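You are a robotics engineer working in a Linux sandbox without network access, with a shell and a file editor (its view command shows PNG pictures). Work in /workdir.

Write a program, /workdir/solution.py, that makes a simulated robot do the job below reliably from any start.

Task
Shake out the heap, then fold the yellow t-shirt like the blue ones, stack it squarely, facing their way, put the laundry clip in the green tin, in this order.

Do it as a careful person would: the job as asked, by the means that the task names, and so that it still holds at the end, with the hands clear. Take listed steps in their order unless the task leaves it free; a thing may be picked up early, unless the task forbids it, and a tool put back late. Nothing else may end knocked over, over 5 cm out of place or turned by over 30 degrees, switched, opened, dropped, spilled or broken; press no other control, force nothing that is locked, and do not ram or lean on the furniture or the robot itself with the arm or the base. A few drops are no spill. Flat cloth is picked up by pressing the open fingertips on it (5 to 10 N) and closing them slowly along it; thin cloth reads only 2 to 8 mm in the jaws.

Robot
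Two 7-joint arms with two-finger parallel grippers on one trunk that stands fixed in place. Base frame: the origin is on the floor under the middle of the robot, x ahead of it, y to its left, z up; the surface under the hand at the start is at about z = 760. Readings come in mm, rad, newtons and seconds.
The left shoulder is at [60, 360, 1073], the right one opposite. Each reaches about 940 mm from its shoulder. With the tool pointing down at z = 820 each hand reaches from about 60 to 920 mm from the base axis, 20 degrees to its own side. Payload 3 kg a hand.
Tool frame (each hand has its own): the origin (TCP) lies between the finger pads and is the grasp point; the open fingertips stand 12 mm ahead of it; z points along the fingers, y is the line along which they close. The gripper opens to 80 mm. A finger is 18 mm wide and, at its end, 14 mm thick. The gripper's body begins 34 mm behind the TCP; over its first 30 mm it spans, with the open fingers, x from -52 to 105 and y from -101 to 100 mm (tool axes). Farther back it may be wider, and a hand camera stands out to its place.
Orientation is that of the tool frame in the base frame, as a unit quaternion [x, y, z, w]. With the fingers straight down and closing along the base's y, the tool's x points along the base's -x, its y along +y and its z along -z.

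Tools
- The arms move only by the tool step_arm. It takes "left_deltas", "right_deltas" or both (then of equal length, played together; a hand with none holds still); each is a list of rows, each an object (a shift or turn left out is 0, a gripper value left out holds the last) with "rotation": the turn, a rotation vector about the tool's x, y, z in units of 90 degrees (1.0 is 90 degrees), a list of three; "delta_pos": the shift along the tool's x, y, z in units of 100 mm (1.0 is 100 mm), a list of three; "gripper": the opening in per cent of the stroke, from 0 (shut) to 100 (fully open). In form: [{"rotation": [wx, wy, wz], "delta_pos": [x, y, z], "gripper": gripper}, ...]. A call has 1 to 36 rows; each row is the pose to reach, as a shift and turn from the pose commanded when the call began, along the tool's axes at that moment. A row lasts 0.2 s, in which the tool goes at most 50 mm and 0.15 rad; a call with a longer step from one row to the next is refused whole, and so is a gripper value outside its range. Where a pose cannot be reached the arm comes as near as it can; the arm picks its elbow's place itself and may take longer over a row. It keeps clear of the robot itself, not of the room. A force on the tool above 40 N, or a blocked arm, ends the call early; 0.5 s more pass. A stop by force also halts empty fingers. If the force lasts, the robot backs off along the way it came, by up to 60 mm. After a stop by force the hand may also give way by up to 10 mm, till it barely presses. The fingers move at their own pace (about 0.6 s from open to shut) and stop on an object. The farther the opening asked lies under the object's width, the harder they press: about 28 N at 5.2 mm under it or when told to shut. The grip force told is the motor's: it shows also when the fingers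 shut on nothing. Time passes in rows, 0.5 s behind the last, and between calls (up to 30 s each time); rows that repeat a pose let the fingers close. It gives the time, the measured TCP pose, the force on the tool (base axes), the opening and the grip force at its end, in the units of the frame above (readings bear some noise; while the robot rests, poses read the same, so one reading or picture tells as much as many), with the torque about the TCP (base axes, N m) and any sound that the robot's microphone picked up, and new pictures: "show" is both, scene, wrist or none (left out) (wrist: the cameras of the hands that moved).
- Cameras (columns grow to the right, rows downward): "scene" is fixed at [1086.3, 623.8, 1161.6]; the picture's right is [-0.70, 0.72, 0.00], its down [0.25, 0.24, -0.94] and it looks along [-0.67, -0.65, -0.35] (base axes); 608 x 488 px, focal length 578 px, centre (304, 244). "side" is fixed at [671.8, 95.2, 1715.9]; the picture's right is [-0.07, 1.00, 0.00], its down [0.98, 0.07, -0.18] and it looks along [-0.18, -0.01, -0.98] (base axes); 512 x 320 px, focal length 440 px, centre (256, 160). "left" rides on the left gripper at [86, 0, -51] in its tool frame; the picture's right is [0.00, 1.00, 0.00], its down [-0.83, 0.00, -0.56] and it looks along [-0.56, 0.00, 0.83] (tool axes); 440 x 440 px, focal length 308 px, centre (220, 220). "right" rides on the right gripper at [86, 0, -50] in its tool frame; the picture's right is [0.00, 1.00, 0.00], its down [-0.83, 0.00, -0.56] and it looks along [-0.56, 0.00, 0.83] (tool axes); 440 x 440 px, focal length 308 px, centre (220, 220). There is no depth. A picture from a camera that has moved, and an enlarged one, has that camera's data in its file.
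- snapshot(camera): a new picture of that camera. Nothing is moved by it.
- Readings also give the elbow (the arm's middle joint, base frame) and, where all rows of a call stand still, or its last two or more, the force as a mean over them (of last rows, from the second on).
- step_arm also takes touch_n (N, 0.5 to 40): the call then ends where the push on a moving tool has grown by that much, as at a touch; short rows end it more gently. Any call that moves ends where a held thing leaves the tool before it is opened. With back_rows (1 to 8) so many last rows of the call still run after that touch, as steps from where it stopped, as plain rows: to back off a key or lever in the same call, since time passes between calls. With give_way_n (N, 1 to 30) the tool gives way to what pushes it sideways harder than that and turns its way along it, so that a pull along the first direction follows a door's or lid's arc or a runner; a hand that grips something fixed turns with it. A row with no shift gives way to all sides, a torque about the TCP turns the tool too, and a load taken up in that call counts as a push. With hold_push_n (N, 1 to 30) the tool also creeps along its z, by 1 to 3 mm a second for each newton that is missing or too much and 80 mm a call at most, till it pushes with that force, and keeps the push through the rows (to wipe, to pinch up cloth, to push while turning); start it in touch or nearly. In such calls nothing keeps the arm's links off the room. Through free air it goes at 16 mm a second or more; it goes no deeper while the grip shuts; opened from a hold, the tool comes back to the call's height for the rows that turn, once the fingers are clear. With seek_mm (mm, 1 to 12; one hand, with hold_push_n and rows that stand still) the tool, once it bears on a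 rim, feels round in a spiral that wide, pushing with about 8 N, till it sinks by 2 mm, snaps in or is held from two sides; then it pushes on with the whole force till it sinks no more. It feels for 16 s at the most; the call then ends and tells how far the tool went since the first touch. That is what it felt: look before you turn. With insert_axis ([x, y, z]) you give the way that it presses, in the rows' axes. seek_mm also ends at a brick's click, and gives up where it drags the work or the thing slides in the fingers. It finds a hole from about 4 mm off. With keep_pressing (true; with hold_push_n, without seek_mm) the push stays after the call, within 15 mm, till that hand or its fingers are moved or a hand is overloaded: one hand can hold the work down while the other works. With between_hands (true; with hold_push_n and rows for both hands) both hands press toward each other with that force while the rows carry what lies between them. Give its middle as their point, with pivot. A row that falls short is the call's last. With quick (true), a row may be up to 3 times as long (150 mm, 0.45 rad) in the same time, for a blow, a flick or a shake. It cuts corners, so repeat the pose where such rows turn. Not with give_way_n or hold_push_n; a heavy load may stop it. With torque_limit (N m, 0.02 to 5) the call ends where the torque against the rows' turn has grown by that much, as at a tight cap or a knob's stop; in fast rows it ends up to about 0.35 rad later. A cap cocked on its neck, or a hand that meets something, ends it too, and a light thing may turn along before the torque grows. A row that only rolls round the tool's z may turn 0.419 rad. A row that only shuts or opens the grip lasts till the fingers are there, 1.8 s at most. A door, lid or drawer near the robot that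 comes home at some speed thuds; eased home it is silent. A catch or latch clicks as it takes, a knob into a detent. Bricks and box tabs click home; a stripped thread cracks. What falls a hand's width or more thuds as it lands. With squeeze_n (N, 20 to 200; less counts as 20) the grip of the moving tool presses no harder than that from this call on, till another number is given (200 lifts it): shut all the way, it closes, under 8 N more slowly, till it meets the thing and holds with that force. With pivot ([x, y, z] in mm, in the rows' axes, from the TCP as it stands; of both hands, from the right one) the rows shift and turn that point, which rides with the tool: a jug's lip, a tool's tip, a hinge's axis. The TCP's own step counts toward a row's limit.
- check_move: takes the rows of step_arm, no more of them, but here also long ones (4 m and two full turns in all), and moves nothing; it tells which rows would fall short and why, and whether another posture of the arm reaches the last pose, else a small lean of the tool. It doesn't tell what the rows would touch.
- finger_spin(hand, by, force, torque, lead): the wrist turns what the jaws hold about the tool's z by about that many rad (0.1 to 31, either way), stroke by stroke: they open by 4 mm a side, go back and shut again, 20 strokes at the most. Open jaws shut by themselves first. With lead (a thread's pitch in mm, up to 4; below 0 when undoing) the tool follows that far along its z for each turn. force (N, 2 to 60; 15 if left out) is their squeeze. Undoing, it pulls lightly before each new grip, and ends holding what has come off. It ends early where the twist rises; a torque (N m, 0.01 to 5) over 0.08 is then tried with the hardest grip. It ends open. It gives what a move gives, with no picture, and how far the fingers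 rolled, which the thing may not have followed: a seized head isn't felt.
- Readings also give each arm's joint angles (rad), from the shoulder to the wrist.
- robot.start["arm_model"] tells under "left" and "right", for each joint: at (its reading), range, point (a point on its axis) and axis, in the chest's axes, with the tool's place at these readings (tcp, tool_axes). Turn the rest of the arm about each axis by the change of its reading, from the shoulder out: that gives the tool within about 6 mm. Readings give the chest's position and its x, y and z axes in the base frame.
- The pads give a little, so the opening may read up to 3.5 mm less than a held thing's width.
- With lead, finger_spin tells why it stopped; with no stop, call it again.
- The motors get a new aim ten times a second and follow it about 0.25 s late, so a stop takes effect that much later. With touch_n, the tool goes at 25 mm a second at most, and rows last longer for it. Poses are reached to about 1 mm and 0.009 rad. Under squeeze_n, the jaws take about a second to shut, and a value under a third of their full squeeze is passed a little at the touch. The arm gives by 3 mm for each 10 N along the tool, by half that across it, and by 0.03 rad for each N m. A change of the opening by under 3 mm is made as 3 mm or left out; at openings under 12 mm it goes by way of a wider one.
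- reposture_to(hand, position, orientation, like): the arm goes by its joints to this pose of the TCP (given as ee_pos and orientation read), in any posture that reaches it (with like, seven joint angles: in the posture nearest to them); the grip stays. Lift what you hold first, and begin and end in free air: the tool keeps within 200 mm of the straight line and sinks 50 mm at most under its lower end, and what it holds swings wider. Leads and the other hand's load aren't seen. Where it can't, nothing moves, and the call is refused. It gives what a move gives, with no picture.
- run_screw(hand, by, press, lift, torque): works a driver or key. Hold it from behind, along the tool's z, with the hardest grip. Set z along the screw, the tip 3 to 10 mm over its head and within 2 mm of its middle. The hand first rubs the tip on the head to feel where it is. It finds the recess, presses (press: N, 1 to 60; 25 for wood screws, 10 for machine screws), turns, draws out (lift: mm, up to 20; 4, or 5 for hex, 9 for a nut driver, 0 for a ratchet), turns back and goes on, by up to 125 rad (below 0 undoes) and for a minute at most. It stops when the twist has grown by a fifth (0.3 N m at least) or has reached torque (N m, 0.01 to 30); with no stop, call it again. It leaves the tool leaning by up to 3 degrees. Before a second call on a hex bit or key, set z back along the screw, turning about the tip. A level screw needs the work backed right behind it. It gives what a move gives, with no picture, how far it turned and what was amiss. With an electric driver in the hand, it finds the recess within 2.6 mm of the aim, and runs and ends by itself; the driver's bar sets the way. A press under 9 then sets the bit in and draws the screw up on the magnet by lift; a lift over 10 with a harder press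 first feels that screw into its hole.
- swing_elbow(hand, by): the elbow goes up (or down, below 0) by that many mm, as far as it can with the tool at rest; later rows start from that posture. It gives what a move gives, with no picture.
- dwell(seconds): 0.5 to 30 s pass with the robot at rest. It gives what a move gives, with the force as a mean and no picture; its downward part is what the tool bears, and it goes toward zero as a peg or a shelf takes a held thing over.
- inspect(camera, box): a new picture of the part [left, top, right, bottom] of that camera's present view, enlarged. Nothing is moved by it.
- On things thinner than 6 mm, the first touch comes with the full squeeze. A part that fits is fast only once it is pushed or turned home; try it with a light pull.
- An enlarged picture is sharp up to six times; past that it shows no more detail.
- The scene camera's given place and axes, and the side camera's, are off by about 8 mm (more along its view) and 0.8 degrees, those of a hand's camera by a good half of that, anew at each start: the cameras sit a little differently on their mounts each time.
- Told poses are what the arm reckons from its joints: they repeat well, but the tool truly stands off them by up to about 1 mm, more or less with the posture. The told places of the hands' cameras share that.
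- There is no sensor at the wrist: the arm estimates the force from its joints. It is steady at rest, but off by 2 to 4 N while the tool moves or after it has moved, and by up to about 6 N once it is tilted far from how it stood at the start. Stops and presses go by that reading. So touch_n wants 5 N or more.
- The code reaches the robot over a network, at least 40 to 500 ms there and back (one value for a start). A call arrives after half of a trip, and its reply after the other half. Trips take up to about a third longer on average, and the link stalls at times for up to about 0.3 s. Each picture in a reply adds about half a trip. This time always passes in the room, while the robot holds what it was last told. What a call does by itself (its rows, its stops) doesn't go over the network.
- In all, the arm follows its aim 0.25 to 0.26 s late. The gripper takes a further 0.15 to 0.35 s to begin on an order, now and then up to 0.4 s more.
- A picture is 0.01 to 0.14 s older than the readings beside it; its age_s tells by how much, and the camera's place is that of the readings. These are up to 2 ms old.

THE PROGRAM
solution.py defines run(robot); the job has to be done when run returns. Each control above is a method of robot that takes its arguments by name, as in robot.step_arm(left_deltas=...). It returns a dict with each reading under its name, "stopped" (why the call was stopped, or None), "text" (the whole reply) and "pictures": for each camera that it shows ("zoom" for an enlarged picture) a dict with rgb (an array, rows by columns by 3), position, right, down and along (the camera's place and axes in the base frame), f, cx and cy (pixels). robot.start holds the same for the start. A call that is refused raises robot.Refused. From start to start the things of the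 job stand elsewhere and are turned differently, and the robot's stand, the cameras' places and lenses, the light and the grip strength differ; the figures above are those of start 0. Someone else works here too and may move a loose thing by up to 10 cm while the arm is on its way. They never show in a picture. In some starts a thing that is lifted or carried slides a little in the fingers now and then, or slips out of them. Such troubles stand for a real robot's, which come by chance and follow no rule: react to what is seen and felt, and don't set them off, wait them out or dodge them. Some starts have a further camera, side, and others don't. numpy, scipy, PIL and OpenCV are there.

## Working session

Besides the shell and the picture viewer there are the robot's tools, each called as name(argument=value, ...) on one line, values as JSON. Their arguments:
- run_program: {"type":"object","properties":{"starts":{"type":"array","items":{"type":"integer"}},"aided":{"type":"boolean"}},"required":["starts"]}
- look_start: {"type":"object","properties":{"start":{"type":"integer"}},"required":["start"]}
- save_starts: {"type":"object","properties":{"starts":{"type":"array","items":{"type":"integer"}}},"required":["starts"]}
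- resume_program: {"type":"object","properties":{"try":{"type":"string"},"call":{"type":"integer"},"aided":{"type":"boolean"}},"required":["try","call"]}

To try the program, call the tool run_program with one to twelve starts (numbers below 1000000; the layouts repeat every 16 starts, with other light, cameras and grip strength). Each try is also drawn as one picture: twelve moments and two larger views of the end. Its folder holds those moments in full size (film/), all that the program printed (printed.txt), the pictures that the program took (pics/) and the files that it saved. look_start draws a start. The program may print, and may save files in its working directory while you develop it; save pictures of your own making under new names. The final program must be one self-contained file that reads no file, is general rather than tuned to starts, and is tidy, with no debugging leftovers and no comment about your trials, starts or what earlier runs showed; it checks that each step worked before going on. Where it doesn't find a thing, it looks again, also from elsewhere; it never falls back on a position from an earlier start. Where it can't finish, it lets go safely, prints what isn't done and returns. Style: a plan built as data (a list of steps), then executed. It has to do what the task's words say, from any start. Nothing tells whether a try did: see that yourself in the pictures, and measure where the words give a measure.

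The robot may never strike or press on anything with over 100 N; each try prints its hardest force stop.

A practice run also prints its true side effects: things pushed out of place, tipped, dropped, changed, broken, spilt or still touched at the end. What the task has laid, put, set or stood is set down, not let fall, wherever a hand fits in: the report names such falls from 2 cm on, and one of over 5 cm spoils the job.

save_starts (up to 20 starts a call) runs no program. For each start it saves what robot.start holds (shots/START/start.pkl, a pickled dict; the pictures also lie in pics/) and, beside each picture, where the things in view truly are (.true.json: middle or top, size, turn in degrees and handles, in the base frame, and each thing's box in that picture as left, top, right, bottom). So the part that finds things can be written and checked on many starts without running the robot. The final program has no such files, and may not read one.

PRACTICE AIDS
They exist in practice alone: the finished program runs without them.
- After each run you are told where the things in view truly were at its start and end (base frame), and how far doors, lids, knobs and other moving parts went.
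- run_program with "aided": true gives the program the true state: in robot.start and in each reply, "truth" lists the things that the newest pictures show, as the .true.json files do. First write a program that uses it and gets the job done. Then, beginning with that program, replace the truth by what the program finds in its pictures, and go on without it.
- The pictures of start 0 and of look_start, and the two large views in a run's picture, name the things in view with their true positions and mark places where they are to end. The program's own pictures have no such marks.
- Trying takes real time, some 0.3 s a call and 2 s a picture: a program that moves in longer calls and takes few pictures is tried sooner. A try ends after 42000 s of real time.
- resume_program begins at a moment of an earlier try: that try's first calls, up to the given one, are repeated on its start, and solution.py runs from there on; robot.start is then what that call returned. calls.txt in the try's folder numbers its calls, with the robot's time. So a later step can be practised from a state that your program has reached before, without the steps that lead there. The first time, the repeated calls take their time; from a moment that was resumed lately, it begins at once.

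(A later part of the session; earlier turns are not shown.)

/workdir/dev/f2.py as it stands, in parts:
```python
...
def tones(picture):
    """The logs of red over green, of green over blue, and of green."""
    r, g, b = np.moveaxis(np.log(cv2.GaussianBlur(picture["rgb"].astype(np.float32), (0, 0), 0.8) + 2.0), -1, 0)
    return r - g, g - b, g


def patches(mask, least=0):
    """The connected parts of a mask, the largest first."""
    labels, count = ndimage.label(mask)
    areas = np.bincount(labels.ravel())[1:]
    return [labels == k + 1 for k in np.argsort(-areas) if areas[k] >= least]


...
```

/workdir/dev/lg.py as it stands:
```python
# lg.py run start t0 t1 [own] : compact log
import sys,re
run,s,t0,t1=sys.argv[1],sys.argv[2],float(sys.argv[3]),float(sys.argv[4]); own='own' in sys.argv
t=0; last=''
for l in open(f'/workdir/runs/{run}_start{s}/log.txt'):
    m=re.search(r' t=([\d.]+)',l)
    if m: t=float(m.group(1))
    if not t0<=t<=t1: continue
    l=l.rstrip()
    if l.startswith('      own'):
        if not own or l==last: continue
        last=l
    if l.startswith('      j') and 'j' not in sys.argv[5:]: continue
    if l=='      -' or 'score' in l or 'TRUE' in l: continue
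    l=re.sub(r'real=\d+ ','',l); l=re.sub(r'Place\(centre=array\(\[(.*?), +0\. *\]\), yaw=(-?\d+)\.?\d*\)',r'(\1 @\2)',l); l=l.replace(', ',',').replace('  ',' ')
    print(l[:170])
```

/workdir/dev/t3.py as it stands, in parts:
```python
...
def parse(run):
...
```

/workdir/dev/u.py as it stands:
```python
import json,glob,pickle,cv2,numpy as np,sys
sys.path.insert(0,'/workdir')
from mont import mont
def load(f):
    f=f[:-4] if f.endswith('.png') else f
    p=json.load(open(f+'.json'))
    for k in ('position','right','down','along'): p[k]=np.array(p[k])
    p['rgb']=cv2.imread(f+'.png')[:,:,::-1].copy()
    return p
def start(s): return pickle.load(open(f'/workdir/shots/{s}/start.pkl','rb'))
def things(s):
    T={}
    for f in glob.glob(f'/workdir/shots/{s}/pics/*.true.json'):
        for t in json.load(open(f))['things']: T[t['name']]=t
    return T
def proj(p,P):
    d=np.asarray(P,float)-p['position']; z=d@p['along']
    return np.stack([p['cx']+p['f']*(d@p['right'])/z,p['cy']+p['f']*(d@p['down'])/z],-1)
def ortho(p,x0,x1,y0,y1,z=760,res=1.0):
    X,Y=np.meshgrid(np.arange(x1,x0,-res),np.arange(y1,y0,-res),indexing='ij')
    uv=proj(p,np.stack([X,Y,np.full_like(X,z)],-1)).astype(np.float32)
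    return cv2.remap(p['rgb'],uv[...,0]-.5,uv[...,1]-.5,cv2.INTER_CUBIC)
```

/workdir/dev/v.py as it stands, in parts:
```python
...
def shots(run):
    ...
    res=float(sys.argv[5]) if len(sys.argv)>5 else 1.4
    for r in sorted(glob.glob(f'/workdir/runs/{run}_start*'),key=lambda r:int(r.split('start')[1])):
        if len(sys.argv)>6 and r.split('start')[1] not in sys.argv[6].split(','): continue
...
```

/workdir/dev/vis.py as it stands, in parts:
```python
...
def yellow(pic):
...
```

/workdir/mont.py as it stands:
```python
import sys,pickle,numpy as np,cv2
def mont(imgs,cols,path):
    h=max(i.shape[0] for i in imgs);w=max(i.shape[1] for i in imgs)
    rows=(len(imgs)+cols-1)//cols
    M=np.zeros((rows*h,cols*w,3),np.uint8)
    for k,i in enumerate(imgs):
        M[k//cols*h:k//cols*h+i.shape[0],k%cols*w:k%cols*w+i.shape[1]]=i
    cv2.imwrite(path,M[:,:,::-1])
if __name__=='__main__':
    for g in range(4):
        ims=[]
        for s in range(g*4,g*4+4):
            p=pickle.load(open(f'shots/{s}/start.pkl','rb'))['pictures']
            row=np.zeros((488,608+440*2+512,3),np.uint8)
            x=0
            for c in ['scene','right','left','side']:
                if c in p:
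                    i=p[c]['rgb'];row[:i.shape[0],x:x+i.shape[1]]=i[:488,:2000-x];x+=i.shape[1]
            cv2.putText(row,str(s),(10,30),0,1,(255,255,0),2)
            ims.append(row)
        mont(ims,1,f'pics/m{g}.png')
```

```bash
cd /workdir/dev; grep -n "def pinch" -A22 f3_017.py; ls ../runs/017_start0/ ../runs/022_start3; for r in 017 022; do echo $r; for s in 0 1 2 3 4 5 8 9 11 15; do grep -E '^(pinched|over )' ../runs/${r}_start$s/log.txt | sed -E 's/real=[0-9]+ //; s/, /,/g' | head -6| tail -4 | cut -c1-100; done; done
```

```text
232:    def pinch(self, holds, gap, force=7, pitch=(0, 0), thick=0):
233-        """Presses the open fingertips of both hands on the cloth and closes them along it."""
234-        pitches = {hand: self.camera_pitch(holds[hand], wish) for hand, wish in zip(HANDS, pitch)}
235-        note('pinch', holds, pitches)  #dbg
236-
237-        def above(height):
238-            return {hand: to(hold.at(0, 0, TABLE + height), hold.yaw, pitches[hand], 0, gap) for hand, hold in holds.items()}
239-
240-        mark('over')  #dbg
241-        self.arms.fly(above(170), paced(above(70), 50), paced(above(21 + thick), 25))
242-        mark('pinched!')  #dbg
243-        self.arms.go(*[{hand: to(grip=grip) for hand in HANDS} for grip in (gap, gap, 0)], hold_push_n=force)
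244-        self.check_hold()
245-
246-    def check_hold(self):
247-        for hand in HANDS:
248-            if self.arms.opening(hand) < 0.8:
249-                raise Trouble(f"the {hand} hand holds no cloth")
250-
251-    def shake(self, stroke, times):
252-        mark('shaken!')  #dbg
253-        self.arms.go(*[self.arms.shifted(np.array(stroke) * k) for k in [1, 0] * times + [0]],
254-                     step=140, turn=0.43, quick=True)
../runs/017_start0/:
calls.txt
film
film.png
log.txt
pics
printed.txt
solution.py

../runs/022_start3:
calls.txt
film
film.png
log.txt
pics
printed.txt
solution.py
017
over      t=54.4 L [649,-42,785] 40.0 [-1,-2,1] R [760,-179,784] 40.0 [1,-1,0] 
pinched   t=57.5 L [650,-43,780] 3.9 [-1,1,7] R [760,-177,777] 4.2 [-1,-1,8] 
over      t=72.4 L [659,77,777] 35.6 [-1,0,1] R [683,-188,777] 35.8 [0,-1,0] 
pinched   t=78.5 L [660,76,775] 7.3 [-1,0,6] R [684,-188,774] 7.8 [0,-1,7] 
pinched   t=35.2 L [658,170,779] 6.6 [-2,-1,8] R [760,23,777] 3.6 [-1,-1,7] 
over      t=49.7 L [660,207,778] 36.4 [0,0,-2] R [673,-64,779] 36.0 [0,0,2] 
pinched   t=52.3 L [660,207,775] 2.2 [-2,-2,8] R [674,-64,776] 3.2 [0,-1,7] 
over      t=75.8 L [624,182,776] 36.2 [-2,-2,0] R [624,-77,779] 36.4 [1,-1,1] 
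pinched   t=35.3 L [649,166,777] 4.3 [-1,-1,6] R [768,33,780] 5.5 [-1,-2,6] 
over      t=56.5 L [684,161,777] 35.9 [-2,0,-3] R [690,-112,776] 35.5 [0,0,4] 
pinched   t=59.1 L [685,160,775] 3.0 [-2,1,7] R [691,-112,775] 3.9 [1,0,8] 
over      t=80.5 L [669,191,777] 36.3 [-2,1,-2] R [672,-66,778] 36.4 [2,1,1] 
pinched   t=35.1 L [648,167,776] 6.4 [-1,0,8] R [757,32,779] 7.6 [-2,0,7] 
over      t=49.4 L [698,198,776] 35.6 [-2,2,1] R [680,-77,779] 36.2 [-1,-1,3] 
pinched   t=55.5 L [698,197,775] 4.6 [0,0,7] R [679,-77,775] 4.0 [0,0,6] 
over      t=79.5 L [786,230,780] 39.6 [0,0,2] R [522,-101,782] 39.6 [-2,0,2] 
pinched   t=43.0 L [683,218,779] 3.2 [3,1,7] R [756,68,779] 4.7 [-1,-3,6] 
over      t=58.4 L [587,116,785] 40.0 [2,1,1] R [816,78,790] 39.2 [0,-1,4] 
pinched   t=61.1 L [586,116,780] 4.5 [2,2,6] R [816,80,782] 0.0 [0,-2,8] 
over      t=69.7 L [592,123,783] 40.0 [0,2,1] R [779,74,788] 39.8 [0,-1,8] 
pinched   t=40.0 L [660,172,780] 6.3 [-1,-1,7] R [757,35,778] 3.7 [2,-2,6] 
over      t=58.1 L [668,191,778] 36.3 [0,-1,1] R [686,-78,780] 35.9 [1,0,3] 
pinched   t=59.9 L [669,191,776] 3.3 [1,-1,6] R [687,-78,776] 2.2 [1,-1,7] 
over      t=83.7 L [616,182,779] 36.3 [-1,-1,0] R [617,-84,779] 35.9 [1,-1,2] 
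pinched   t=49.9 L [653,60,777] 5.0 [1,-1,7] R [762,-66,779] 7.0 [-1,-2,6] 
over      t=66.5 L [722,95,778] 35.8 [0,0,8] R [710,-176,778] 36.2 [1,-1,4] 
pinched   t=72.7 L [723,95,778] 6.2 [4,-2,7] R [711,-176,777] 2.2 [1,0,7] 
over clip t=129.2 L [631,628,868] 50.0 [1,0,0] R [562,-190,1099] 79.6 [0,1,1] 
over      t=58.8 L [651,-34,784] 40.0 [1,0,-3] R [756,-175,784] 40.0 [0,0,1] 
pinched   t=62.3 L [653,-37,776] 4.2 [0,1,7] R [758,-173,779] 6.4 [-1,-1,7] 
over      t=77.8 L [705,43,776] 35.7 [-1,0,1] R [695,-223,776] 35.8 [-1,0,0] 
pinched   t=83.8 L [707,42,776] 3.4 [1,0,7] R [696,-223,776] 2.2 [0,-1,7] 
over      t=46.5 L [654,65,784] 40.0 [0,1,0] R [764,-69,784] 40.0 [5,-1,1] 
pinched   t=52.5 L [655,63,777] 4.7 [0,0,6] R [764,-67,779] 6.2 [1,1,7] 
over      t=67.1 L [695,78,779] 36.0 [0,1,1] R [692,-188,778] 36.6 [-1,1,2] 
pinched   t=73.2 L [697,78,776] 3.4 [-1,-1,6] R [692,-188,776] 4.3 [0,0,8] 
over      t=53.4 L [653,-39,784] 39.8 [-1,0,0] R [751,-167,784] 40.0 [2,-1,1] 
pinched   t=59.5 L [655,-41,778] 6.5 [0,1,7] R [751,-164,777] 4.7 [2,-1,7] 
over      t=74.7 L [657,91,776] 36.1 [0,0,0] R [657,-153,776] 35.6 [2,-2,0] 
pinched   t=80.8 L [657,90,775] 7.3 [0,1,7] R [658,-153,775] 2.6 [2,-2,7] 
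022
over      t=71.3 L [653,-33,785] 39.8 [-1,0,1] R [736,-179,786] 40.0 [0,-1,1] 
pinched   t=77.4 L [655,-34,779] 7.0 [0,1,8] R [736,-177,776] 3.9 [-1,-2,7] 
over      t=100.4 L [627,107,781] 36.1 [-2,0,0] R [596,-174,783] 36.4 [0,0,-1] 
pinched   t=103.1 L [629,106,775] 3.6 [-1,0,7] R [597,-174,775] 3.1 [-1,1,6] 
pinched   t=44.3 L [654,169,779] 6.6 [0,-3,7] R [751,28,776] 4.1 [-1,-1,7] 
over      t=65.0 L [616,238,781] 35.9 [0,-1,0] R [604,-37,781] 35.9 [0,0,-1] 
pinched   t=66.6 L [615,238,776] 2.7 [-3,-3,6] R [606,-39,775] 3.2 [-1,0,7] 
over      t=87.6 L [813,210,783] 40.0 [-1,-1,0] R [588,-104,784] 40.0 [0,0,0] 
over      t=55.8 L [653,164,785] 40.0 [0,2,-2] R [762,23,785] 40.0 [1,0,-1] 
pinched   t=59.0 L [655,162,777] 4.6 [-2,0,7] R [762,24,778] 6.8 [2,2,7] 
over      t=86.3 L [685,174,781] 35.5 [-1,-1,-2] R [680,-103,781] 35.5 [2,0,0] 
pinched   t=88.3 L [687,174,775] 3.8 [0,-2,6] R [680,-104,776] 3.9 [1,0,6] 
pinched   t=41.3 L [646,165,776] 5.2 [-1,1,7] R [757,31,779] 6.6 [0,-2,8] 
over      t=63.8 L [699,198,781] 36.2 [0,0,0] R [685,-76,781] 36.0 [-1,-2,2] 
pinched   t=66.3 L [700,197,775] 3.8 [0,1,7] R [686,-77,775] 0.0 [-3,0,6] 
over      t=73.0 L [764,209,784] 40.0 [0,1,1] R [687,-85,783] 40.0 [-1,-1,1] 
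over      t=50.7 L [660,212,784] 40.0 [1,1,2] R [754,65,784] 40.0 [1,-1,-2] 
pinched   t=57.1 L [660,211,777] 2.7 [-1,1,7] R [755,68,778] 4.1 [1,-1,6] 
over      t=79.3 L [636,204,782] 36.0 [0,2,0] R [652,-67,781] 36.5 [0,1,-1] 
pinched   t=82.1 L [638,206,775] 3.4 [2,0,6] R [651,-67,776] 3.2 [1,0,8] 
over      t=55.5 L [660,177,784] 40.0 [0,-1,0] R [764,30,785] 40.0 [4,-2,3] 
pinched   t=61.6 L [662,176,779] 7.0 [0,-1,7] R [766,30,778] 5.2 [2,-1,7] 
over      t=81.9 L [634,187,780] 35.5 [0,-1,0] R [654,-98,779] 36.6 [1,-2,2] 
pinched   t=84.2 L [634,187,775] 4.1 [-1,-1,7] R [653,-99,776] 0.0 [2,-2,7] 
pinched   t=47.2 L [656,58,777] 4.0 [1,0,7] R [762,-65,779] 7.1 [-1,0,7] 
over      t=69.4 L [673,96,781] 36.1 [1,-1,1] R [662,-179,781] 35.5 [0,0,0] 
pinched   t=71.6 L [674,95,775] 0.0 [0,0,6] R [664,-179,776] 3.6 [-1,0,6] 
over      t=79.9 L [778,109,783] 40.0 [1,-1,0] R [669,-180,784] 39.8 [0,-1,-1] 
pinched   t=68.7 L [656,-41,777] 4.6 [-1,1,7] R [758,-168,779] 6.9 [-3,0,7] 
over      t=92.4 L [688,33,781] 35.9 [-1,-1,-1] R [680,-240,781] 36.0 [0,0,-2] 
pinched   t=95.0 L [688,33,775] 3.4 [-1,1,7] R [680,-242,775] 3.0 [1,0,7] 
over      t=115.4 L [694,37,781] 35.5 [1,0,0] R [708,-230,780] 35.9 [1,-1,0] 
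pinched   t=46.5 L [654,65,778] 3.7 [-1,-1,8] R [764,-65,780] 6.2 [3,1,7] 
over      t=67.2 L [702,77,780] 35.6 [1,1,1] R [701,-192,780] 36.0 [0,-1,1] 
pinched   t=69.1 L [702,76,775] 0.0 [-1,1,7] R [701,-193,776] 2.5 [0,-1,6] 
over      t=76.4 L [811,106,784] 40.0 [0,-1,1] R [704,-203,784] 40.0 [3,-1,1] 
pinched   t=64.6 L [653,-41,779] 5.2 [0,0,6] R [751,-165,777] 4.2 [0,-2,7] 
over      t=88.4 L [638,59,780] 35.6 [-1,-1,0] R [653,-204,782] 35.9 [4,1,-1] 
pinched   t=94.5 L [638,57,775] 3.1 [-2,-1,9] R [654,-204,775] 6.0 [1,-1,8] 
over      t=119.8 L [608,37,782] 36.4 [-1,0,0] R [606,-232,781] 35.9 [1,-1,1] 
```

```bash
cd /workdir/dev; python3 v.py 022 pinched:1 left 4 1.2 3,5,8,11,4,6,9,15 && cp ../pics/a.png ../pics/b.png;  python3 v.py 022 pinched:1 right 4 1.2 3,5,8,11,4,6,9,15
```

```text
8
8
```

View /workdir/pics/b.png

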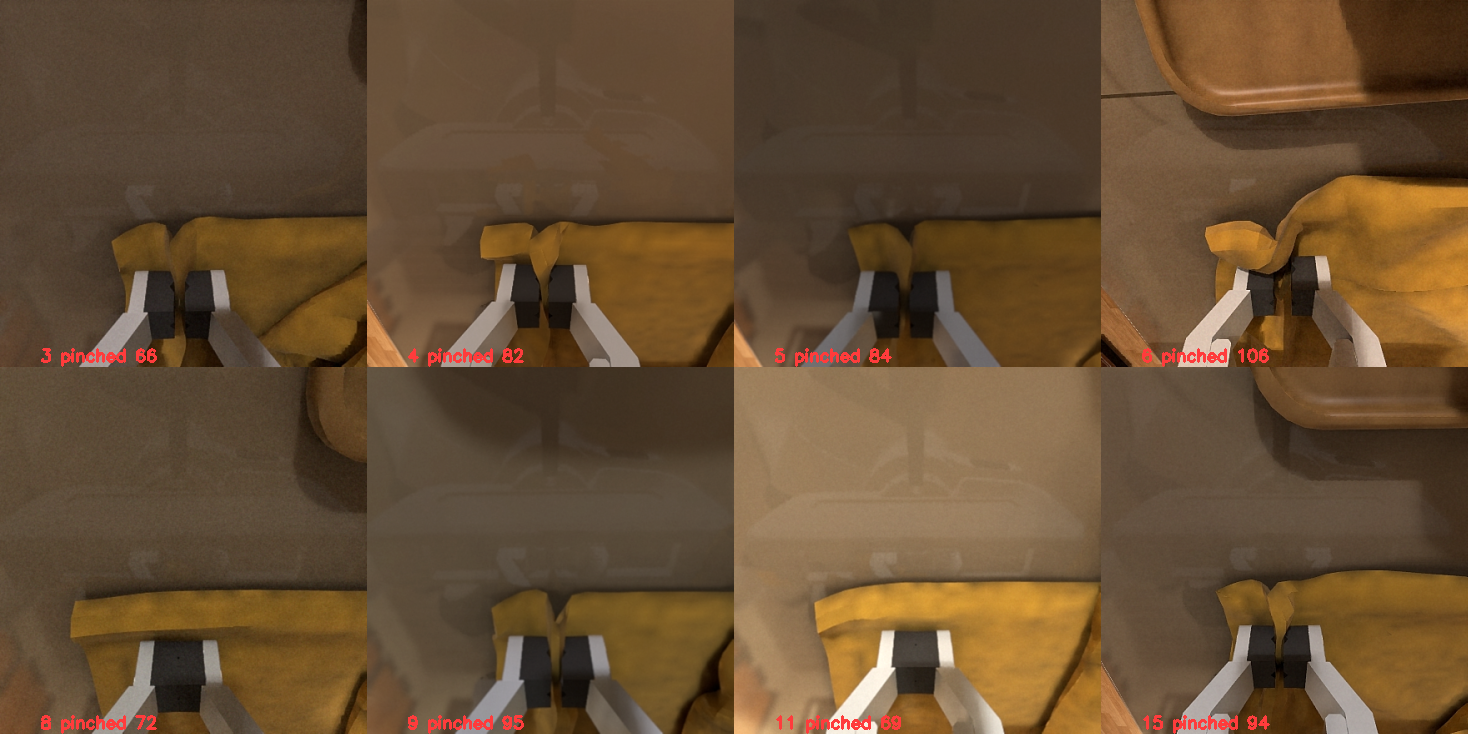

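```bash
cd /workdir; sed -n 28,40p runs/022_start3/calls.txt | cut -c1-260; grep -n "hold_push" -B1 -A1 dev/e*.py | cut -c1-220 | head -50
```

```text
28 63.8 s step_arm
29 66.3 s step_arm
30 69.0 s step_arm
31 70.7 s step_arm
32 73.0 s step_arm
33 75.9 s step_arm
34 79.1 s step_arm
35 81.3 s step_arm
36 83.6 s step_arm
37 86.7 s step_arm
38 91.0 s step_arm
39 92.5 s step_arm
40 95.7 s step_arm
dev/e10.py-13-    def close(hs,gap,F=7):
dev/e10.py:14:        b.go(*[{h:to(grip=g) for h in hs} for g in (gap,gap,0)],hold_push_n=F,show='none',tag='pinched')
dev/e10.py-15-    def pinch(P,gap,extra=0):
--
dev/e10.py-79-        free({'left':to(p+Z*900,yaw,pitch,80)},{'left':to(p+Z*825),'step':40},{'left':to(p+Z*790),'step':15},show='both',tag='over rim')
dev/e10.py:80:        b.go({'left':to(),'rows':3},hold_push_n=22,tag='pressed')
dev/e10.py-81-        z=b.aim['left'][2]
dev/e10.py:82:        b.go({'left':to(flat(via)-e(yaw)*r+Z*z)},{'left':to(flat(goal)-e(gyaw)*r+Z*z,gyaw)},step=18,hold_push_n=22,show='both',tag='slid'); state('slid')
dev/e10.py-83-        free({'left':to(b.aim['left'][:3]+Z*80-X*10),'step':30},{'left':to([max(640,goal[0]-70),goal[1],1080],0,0)},show='both',tag='look'); state('after')
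--
dev/e11.py-44-        if not s.free(at(TABLE+170),{**at(TABLE+70),'step':50},{**at(TABLE+21+extra),'step':25},tag='over'): raise Lost('blocked')
dev/e11.py:45:        b.go(*[{h:to(grip=g) for h in P} for g in (gap,gap,0)],hold_push_n=force,show='wrist',tag='pinched')
dev/e11.py-46-        s.holds(*P)
--
dev/e2.py-12-    P=b.pos(h)
dev/e2.py:13:    b.play({h:[(P,R,g) for g in [gap]*4+list(np.linspace(gap,0,7)[1:])+[0]*2]},hold_push_n=7,show='wrist')
dev/e2.py-14-    log(b,'pinched')
--
dev/e3.py-27-    seq=[gap,gap,gap,0] if var%2==0 else [gap,gap,gap,gap*.5,0]
dev/e3.py:28:    b.go(*[{h:to(grip=g)} for g in seq],hold_push_n=7,show='wrist',tag='pinched')
dev/e3.py-29-def shake(b,hs,amp=(0,0,-70),n=2):
--
dev/e4.py-85-            b.go({**at(TABLE+21+extra),'step':26},tag='above')
dev/e4.py:86:            b.go(*[{h:to(grip=g) for h in grasps} for g in (gap,gap,0)],hold_push_n=7,show='wrist',tag='pinched')
dev/e4.py-87-        else:
--
dev/e5.py-11-        free(at(TABLE+150),{**at(TABLE+70),'step':45},{**at(TABLE+21+extra),'step':25},tag='over')
dev/e5.py:12:        b.go(*[{h:to(grip=g) for h in G} for g in (gap,gap,0)],hold_push_n=7,show='wrist',tag='pinched')
dev/e5.py-13-    def view(tag,y=120):
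--
dev/e6.py-13-        free({'left':to(p+Z*120,yaw,0,80 if name=='top' else 70)},{'left':to(p+Z*40),'step':40},{'left':to(p+Z*5),'step':18},show='wrist',tag='over '+name)
dev/e6.py:14:        b.go({'left':to(),'rows':3},hold_push_n=F,tag='pressed')
dev/e6.py-15-        q=b.aim['left'][:3].copy()
dev/e6.py:16:        b.go({'left':to(q+[0,-45,0])},{'left':to(q+[-25,-45,0],yaw-8)},step=12,hold_push_n=F,show='wrist',tag='pulled'); state(name+' pulled (0,-45),(-25,-45),-8')
dev/e6.py:17:        b.go({'left':to(np.r_[q[:2],b.aim['left'][2]],yaw)},step=12,hold_push_n=F,show='wrist',tag='pushed'); state(name+' back')
dev/e6.py-18-        free({'left':to(b.aim['left'][:3]+Z*60),'step':30},{'left':to([760,y0+290,1080],0,0)},show='wrist',tag='look'); state('after')
--
dev/e7.py-21-    def close(hs,gap):
dev/e7.py:22:        b.go(*[{h:to(grip=g) for h in hs} for g in (gap,gap,0)],hold_push_n=7,show='both',tag='pinched')
dev/e7.py-23-    def pinch(P,gap,extra=0):
--
dev/e7.py-82-        free({'left':to(p+Z*900,yaw,pitch,70)},{'left':to(p+Z*825),'step':40},{'left':to(p+Z*790),'step':15},show='both',tag='over rim')
dev/e7.py:83:        b.go({'left':to(),'rows':3},hold_push_n=9,tag='pressed')
dev/e7.py-84-        z=b.aim['left'][2]
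dev/e7.py:85:        b.go({'left':to(flat(via)-e(yaw)*r+Z*z)},{'left':to(flat(goal)-e(gyaw)*r+Z*z,gyaw)},step=15,hold_push_n=9,show='both',tag='slid'); state('slid')
dev/e7.py-86-        free({'left':to(b.aim['left'][:3]+Z*80-X*10),'step':30},{'left':to([max(640,goal[0]-70),goal[1],1080],0,0)},show='both',tag='look'); state('after')
--
dev/e8.py-21-    def close(hs,gap):
dev/e8.py:22:        b.go(*[{h:to(grip=g) for h in hs} for g in (gap,gap,0)],hold_push_n=7,show='both',tag='pinched')
dev/e8.py-23-    def pinch(P,gap,extra=0):
```

```bash
cd /workdir/dev; python3 v.py 022 look top 6 2.2 0,2,5
```

```text
40
```

View /workdir/pics/a.png

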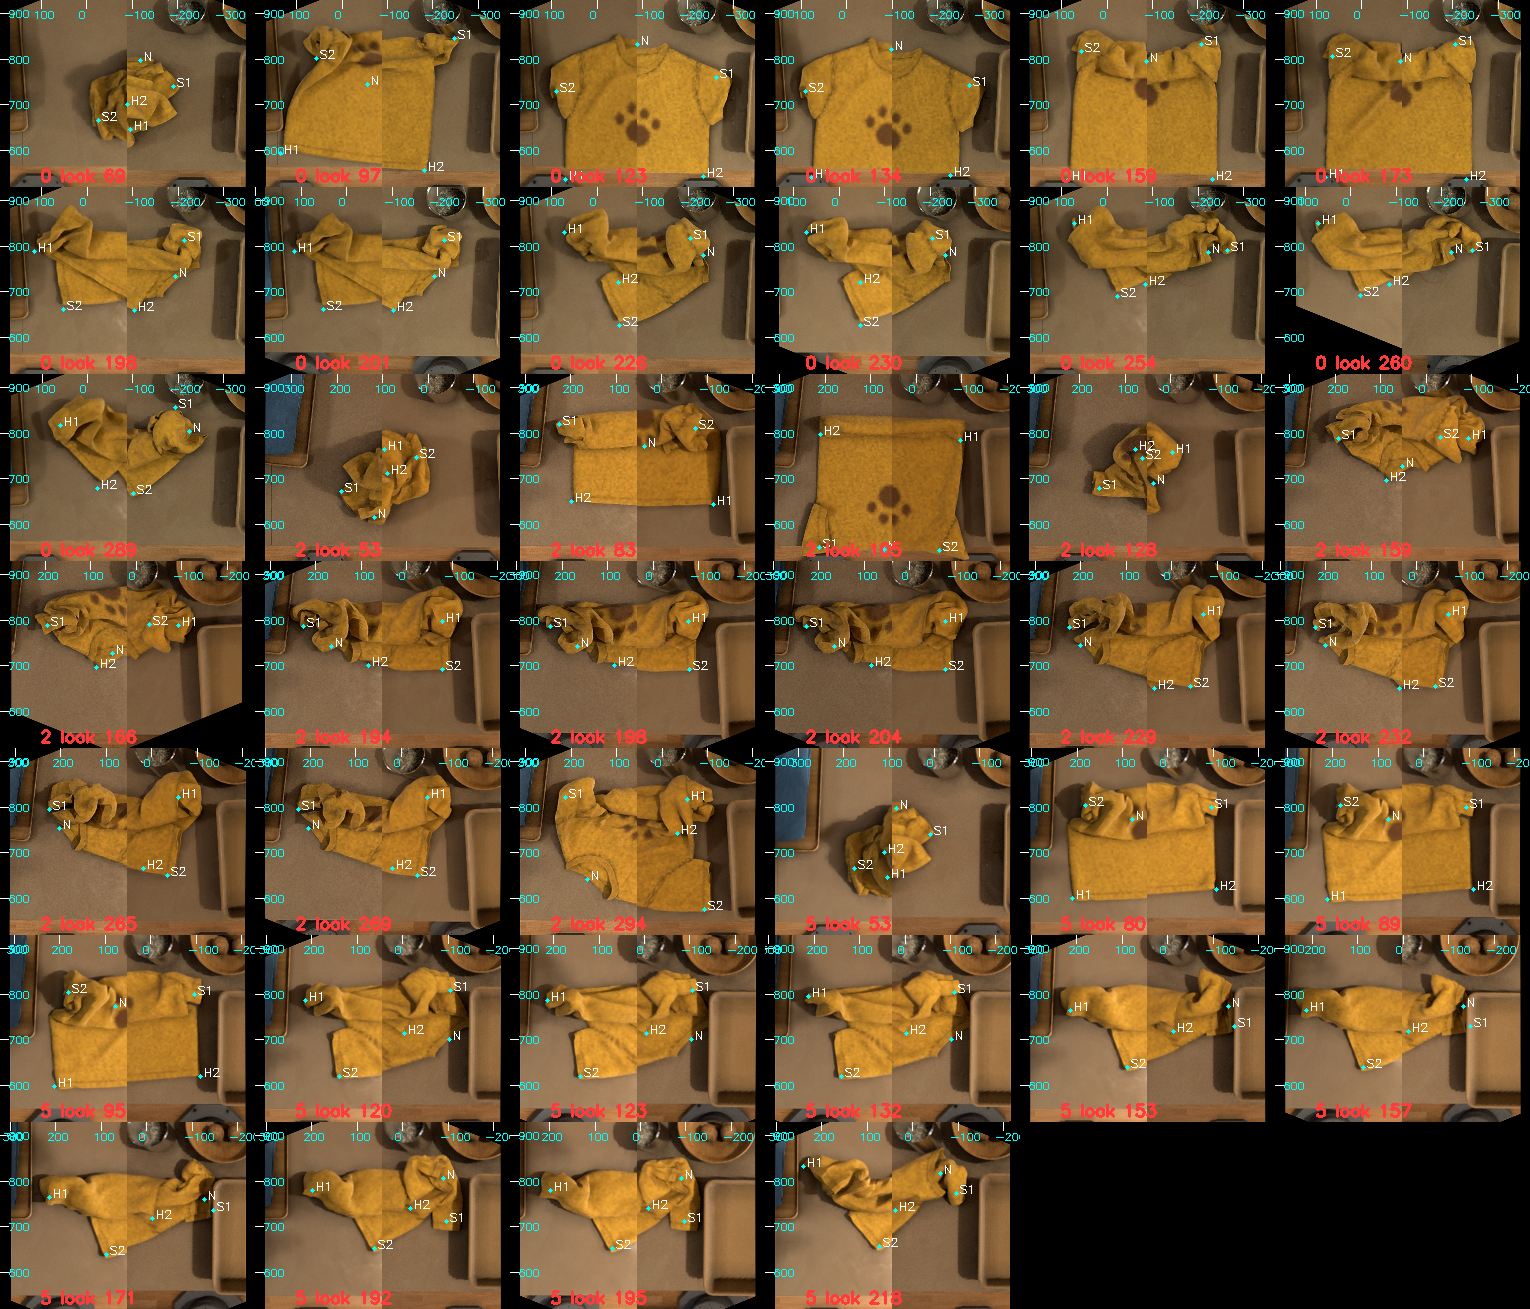

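```bash
cd /workdir/dev; python3 v.py 022 look top 7 2.5 1,7,8,11; python3 lg.py 022 1 40 125 own | cut -c1-150 | grep -v '^look' | head -50
```

```text
45
pinched  t=44.3 L [654,169,779] 6.6 [0,-3,7] R [751,28,776] 4.1 [-1,-1,7]
   own [[644,101,762],[700,110,761],[753,13,760],[658,168,760]] neck [797,84,762] open 0.18 top 869.0
hang   t=46.7 L [520,149,1165] 6.5 [-1,-1,-3] R [520,-26,1164] 3.9 [-1,1,0]
   own [[436,179,919],[493,-27,887],[520,-45,1150],[514,153,1135]] neck [500,67,981] open 0.17 top 1166.0
widened  t=51.5 L [520,250,1171] 6.5 [-2,-3,-1] R [519,-127,1172] 3.9 [-1,-2,1]
   own [[501,244,906],[511,-44,889],[519,-145,1158],[517,253,1140]] neck [527,88,1038] open 0.14 top 1174.0
.shake_out t=52.3 L [520,250,1170] 6.5 [-2,-3,0] R [521,-127,1170] 3.9 [-2,-2,0]
   own [[500,242,904],[512,-44,887],[520,-145,1157],[517,253,1138]] neck [528,87,1037] open 0.15 top 1172.0
shaken  t=55.1 L [520,250,1170] 6.5 [-2,-1,-3] R [518,-127,1170] 3.9 [0,0,0]
   own [[523,254,902],[539,-45,881],[518,-146,1157],[516,252,1138]] neck [531,87,1035] open 0.12 top 1173.0
trail   t=57.7 L [759,250,900] 6.5 [-4,-2,-2] R [760,-128,901] 3.9 [-1,-1,1]
   own [[578,268,763],[560,-49,769],[760,-146,887],[752,252,870]] neck [767,87,768] open 0.5 top 903.0
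.shake_out t=61.1 L [794,186,910] 45.4 [-1,-1,-2] R [794,-63,909] 45.4 [-2,-1,1]
   own [[582,265,766],[568,-51,767],[813,-118,761],[791,196,791]] neck [777,87,762] open 0.55 top 823.0
STEP spread the shirt face up
hem (578. ,101.4 @-2) 312.23068395018447 True
pinch {'left': (615.3,238.2 @-92),'right': (604.7,-37.9 @87)} {'left': 0,'right': -7}
over   t=65.0 L [616,238,781] 35.9 [0,-1,0] R [604,-37,781] 35.9 [0,0,-1]
   own [[582,265,765],[568,-52,766],[813,-118,761],[791,196,791]] neck [777,87,762] open 0.55 top 823.0
pinched  t=66.6 L [615,238,776] 2.7 [-3,-3,6] R [606,-39,775] 3.2 [-1,0,7]
   own [[597,266,763],[582,-48,769],[813,-118,761],[784,199,790]] neck [777,87,762] open 0.52 top 822.0
hang   t=70.0 L [502,192,1207] 2.7 [-2,-1,0] R [500,-68,1206] 3.1 [0,0,1]
   own [[493,219,1175],[476,-71,1182],[564,-107,885],[532,236,885]] neck [529,62,815] open 0.17 top 1206.0
shaken  t=72.4 L [498,189,1211] 2.7 [1,0,-2] R [498,-67,1211] 3.1 [0,-1,1]
   own [[490,217,1179],[476,-68,1184],[554,-92,885],[526,225,882]] neck [512,59,816] open 0.15 top 1211.0
trail   t=75.1 L [765,191,919] 2.7 [-1,-2,-1] R [766,-68,919] 3.2 [0,-1,1]
   own [[753,220,890],[741,-70,896],[545,-112,720],[504,208,758]] neck [533,53,662] open 0.56 top 919.0
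forward  t=77.8 L [815,189,816] 2.7 [-1,-1,0] R [815,-67,814] 3.1 [1,0,2]
   own [[806,218,785],[794,-67,786],[536,-108,753],[561,197,793]] neck [533,56,693] open 0.68 top 814.0
.spread  t=80.7 L [815,191,915] 45.1 [-1,-2,0] R [815,-68,916] 45.2 [-1,0,-1]
   own [[813,228,766],[803,-85,772],[536,-108,753],[561,197,793]] neck [533,55,693] open 0.74 top 796.0
STEP fold the shirt across
paw (820. ,-56.6 @-30) 0.19
TROUBLE the shirt's front does not show
.recover t=83.9 L [690,227,1080] 80.1 [-2,-1,-1] R [690,-104,1080] 80.1 [0,-1,0]
STEP shake out the heap
pinch {'left': (812.9,210.2 @-80),'right': ( 588.9,-103.8 @100)} {'left': 1,'right': -7}
over   t=87.6 L [813,210,783] 40.0 [-1,-1,0] R [588,-104,784] 40.0 [0,0,0]
   own [[811,228,765],[803,-85,772],[535,-107,754],[561,197,793]] neck [535,56,692] open 0.74 top 796.0
pinched  t=93.7 L [813,210,777] 3.6 [-1,-1,7] R [590,-105,778] 4.2 [-1,0,8]
   own [[810,227,768],[790,-88,772],[547,-106,763],[545,200,790]] neck [536,51,688] open 0.7 top 797.0
hang   t=97.1 L [521,231,1166] 3.6 [-3,-2,-2] R [519,-109,1166] 3.9 [-1,-2,-1]
   own [[521,248,1156],[568,-3,992],[498,-112,1112],[518,111,828]] neck [540,-89,985] open 0.18 top 1166.0
widened  t=99.2 L [519,251,1170] 3.6 [0,-3,-2] R [521,-128,1170] 3.9 [0,1,0]
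   own [[518,267,1161],[572,5,1009],[500,-130,1115],[493,111,843]] neck [526,-97,986] open 0.19 top 1170.0
.shake_out t=100.1 L [519,251,1170] 3.6 [0,-3,-2] R [520,-128,1170] 3.9 [-1,0,0]
   own [[518,267,1161],[572,5,1009],[500,-130,1115],[497,111,842]] neck [529,-97,986] open 0.19 top 1169.0
shaken  t=103.0 L [519,250,1172] 3.6 [-1,-1,-2] R [520,-127,1171] 3.9 [-1,1,2]
   own [[519,267,1163],[545,68,937],[509,-132,1114],[531,114,841]] neck [531,-102,983] open 0.16 top 1171.0
trail   t=106.4 L [761,251,899] 3.6 [-1,0,-1] R [760,-128,900] 3.9 [0,-1,0]
```

View /workdir/pics/a.png

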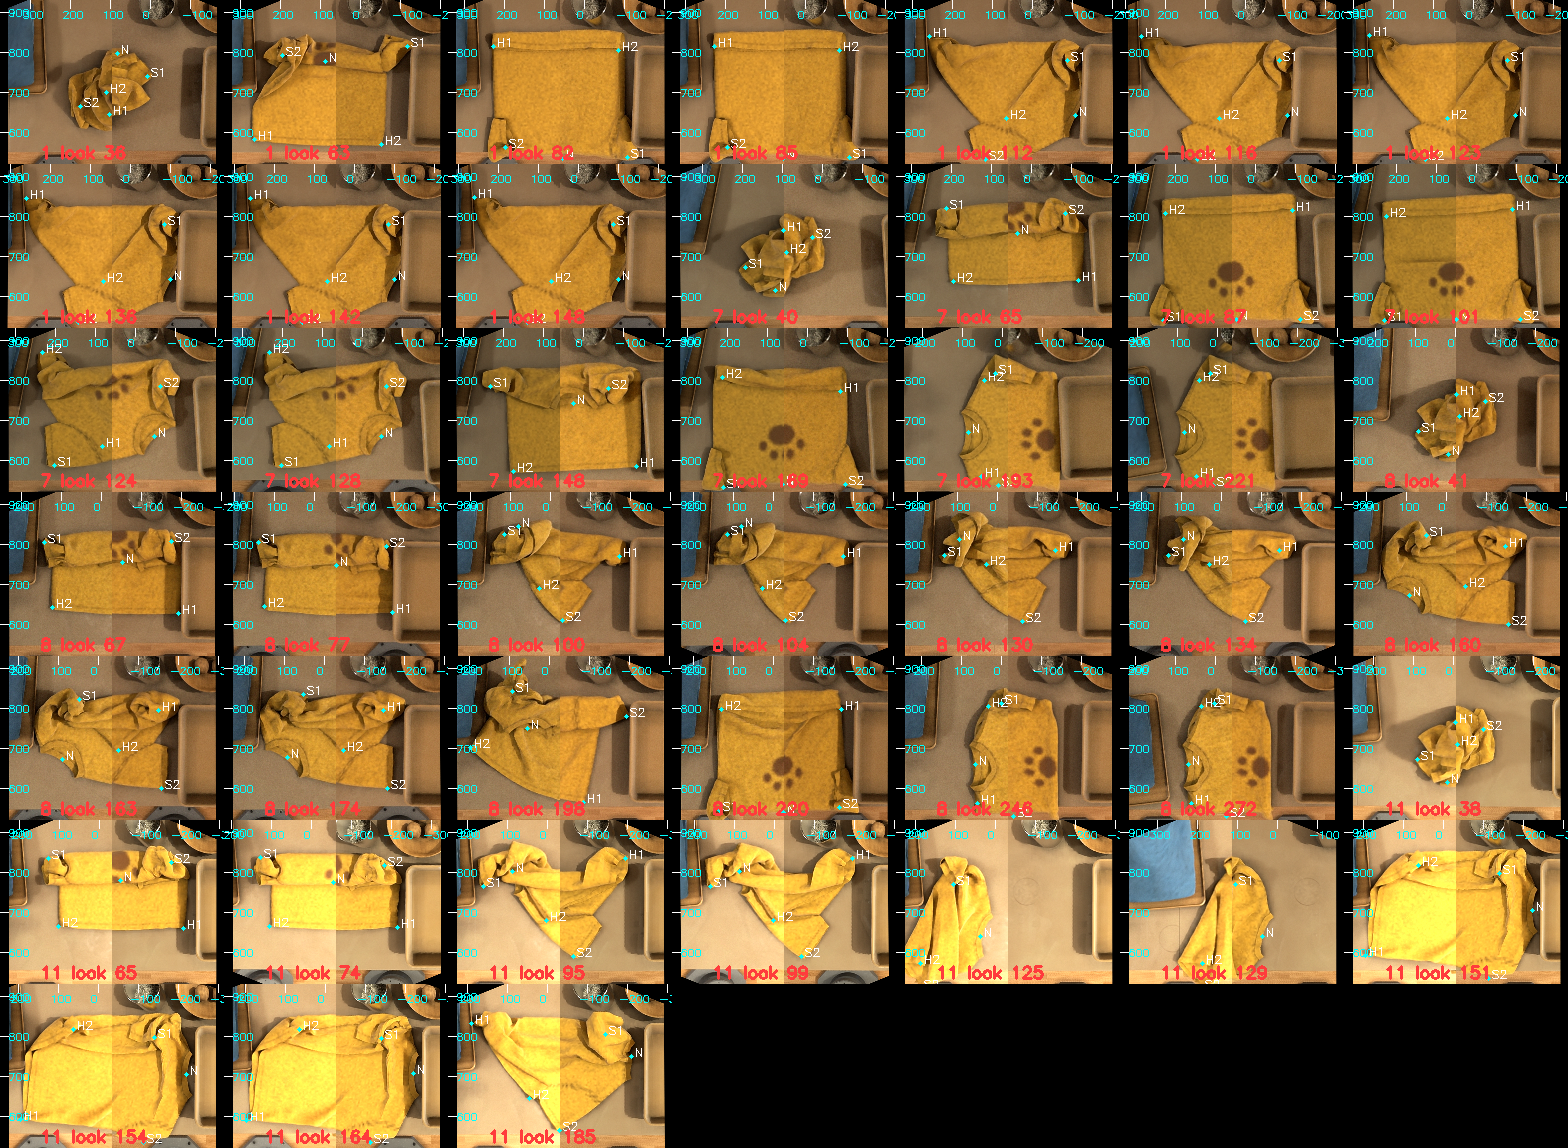

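```bash
cd /workdir/dev; cat u.py | head -40; cat > t14.py <<'E'
from v import *
src=open('f1.py').read()+open('f2.py').read()
def note(*a): pass
exec(src)
ims=[]
for run in sys.argv[1].split(','):
  for r in sorted(glob.glob(f'/workdir/runs/{run}_start*'),key=lambda r:int(r.split('start')[1])):
    S=shots(r); P=parse(r)
    for d,g in S:
        if d['tag']!='trail' or abs(d['L'][2]-920)>6 : continue
        res=[]
        for c in('left','right'):
            p=load(g[c]); red,yellow,green=tones(p); cloth=yellow-red>0.36; out=[]
            im=np.clip(p['rgb']*1.2,0,255).astype(np.uint8).copy()
            for spot in patches(ndimage.binary_opening((yellow - red < 0.26) & (red > 0.3), iterations=2), 150):
                ring = ndimage.binary_dilation(spot, iterations=10) & ~ndimage.binary_dilation(spot, iterations=6)
                if cloth[ring].mean()>0.8:
                    out.append((int(spot.sum()),round(cloth[ring].mean(),2),round(float(np.median(green[ring])-np.median(green[spot])),2),round(float(np.median(red[spot])-np.median(red[ring])),2),round(float(np.median(yellow[spot])-np.median(yellow[ring])),2)))
                    im[ring&~ndimage.binary_erosion(ring)]=(0,255,0)
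            res.append(out); im=cv2.resize(im,None,fx=.55,fy=.55,interpolation=cv2.INTER_AREA); cv2.putText(im,r.split('/')[-1],(5,15),0,.5,(255,255,255)); ims.append(im)
        print(r.split('/')[-1],d['t'],res)
mont(ims,6,'/workdir/pics/a.png')
E
python3 t14.py 022
```

```text
import json,glob,pickle,cv2,numpy as np,sys
sys.path.insert(0,'/workdir')
from mont import mont
def load(f):
    f=f[:-4] if f.endswith('.png') else f
    p=json.load(open(f+'.json'))
    for k in ('position','right','down','along'): p[k]=np.array(p[k])
    p['rgb']=cv2.imread(f+'.png')[:,:,::-1].copy()
    return p
def start(s): return pickle.load(open(f'/workdir/shots/{s}/start.pkl','rb'))
def things(s):
    T={}
    for f in glob.glob(f'/workdir/shots/{s}/pics/*.true.json'):
        for t in json.load(open(f))['things']: T[t['name']]=t
    return T
def proj(p,P):
    d=np.asarray(P,float)-p['position']; z=d@p['along']
    return np.stack([p['cx']+p['f']*(d@p['right'])/z,p['cy']+p['f']*(d@p['down'])/z],-1)
def ortho(p,x0,x1,y0,y1,z=760,res=1.0):
    X,Y=np.meshgrid(np.arange(x1,x0,-res),np.arange(y1,y0,-res),indexing='ij')
    uv=proj(p,np.stack([X,Y,np.full_like(X,z)],-1)).astype(np.float32)
    return cv2.remap(p['rgb'],uv[...,0]-.5,uv[...,1]-.5,cv2.INTER_CUBIC)
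022_start0 111.2 [[], []]
022_start1 75.1 [[], [(741, np.float64(0.98), 0.41, 0.06, -0.33)]]
022_start2 97.7 [[(1352, np.float64(0.9), 0.48, 0.02, -0.36), (233, np.float64(1.0), 0.49, 0.03, -0.33), (186, np.float64(0.99), 0.48, 0.02, -0.34), (163, np.float64(0.98), 0.36, 0.01, -0.32)], [(1231, np.float64(0.95), 0.48, 0.02, -0.35), (191, np.float64(1.0), 0.46, 0.02, -0.29), (156, np.float64(1.0), 0.5, 0.06, -0.32)]]
022_start4 92.0 [[(1196, np.float64(0.9), 0.45, 0.04, -0.36), (228, np.float64(1.0), 0.51, 0.05, -0.31), (193, np.float64(0.94), 0.44, 0.04, -0.32), (151, np.float64(0.91), 0.39, 0.05, -0.27)], [(1423, np.float64(0.94), 0.49, 0.03, -0.36), (261, np.float64(0.99), 0.47, 0.04, -0.31), (214, np.float64(0.94), 0.48, 0.06, -0.27), (211, np.float64(0.96), 0.44, 0.04, -0.31), (175, np.float64(0.87), 0.38, 0.02, -0.28)]]
022_start6 113.9 [[], []]
022_start7 79.8 [[], [(1242, np.float64(1.0), 0.47, 0.02, -0.36), (204, np.float64(1.0), 0.48, 0.03, -0.33), (166, np.float64(0.98), 0.47, 0.03, -0.31), (162, np.float64(0.97), 0.45, 0.03, -0.32)]]
022_start7 162.6 [[(171, np.float64(0.99), 0.49, 0.03, -0.34), (161, np.float64(1.0), 0.49, 0.03, -0.32)], [(1224, np.float64(0.97), 0.5, 0.03, -0.36), (207, np.float64(1.0), 0.46, 0.02, -0.31)]]
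022_start8 213.5 [[(1011, np.float64(0.99), 0.51, 0.05, -0.37), (190, np.float64(1.0), 0.48, 0.05, -0.33), (155, np.float64(0.96), 0.52, 0.07, -0.3)], [(943, np.float64(0.99), 0.49, 0.04, -0.36), (190, np.float64(1.0), 0.43, 0.04, -0.33)]]
022_start9 105.2 [[(208, np.float64(1.0), 0.46, 0.04, -0.33), (177, np.float64(0.98), 0.47, 0.04, -0.32)], [(1175, np.float64(1.0), 0.49, 0.03, -0.37), (205, np.float64(1.0), 0.46, 0.03, -0.33), (165, np.float64(1.0), 0.49, 0.05, -0.33), (152, np.float64(0.99), 0.48, 0.04, -0.35)]]
022_start15 104.0 [[], []]
```

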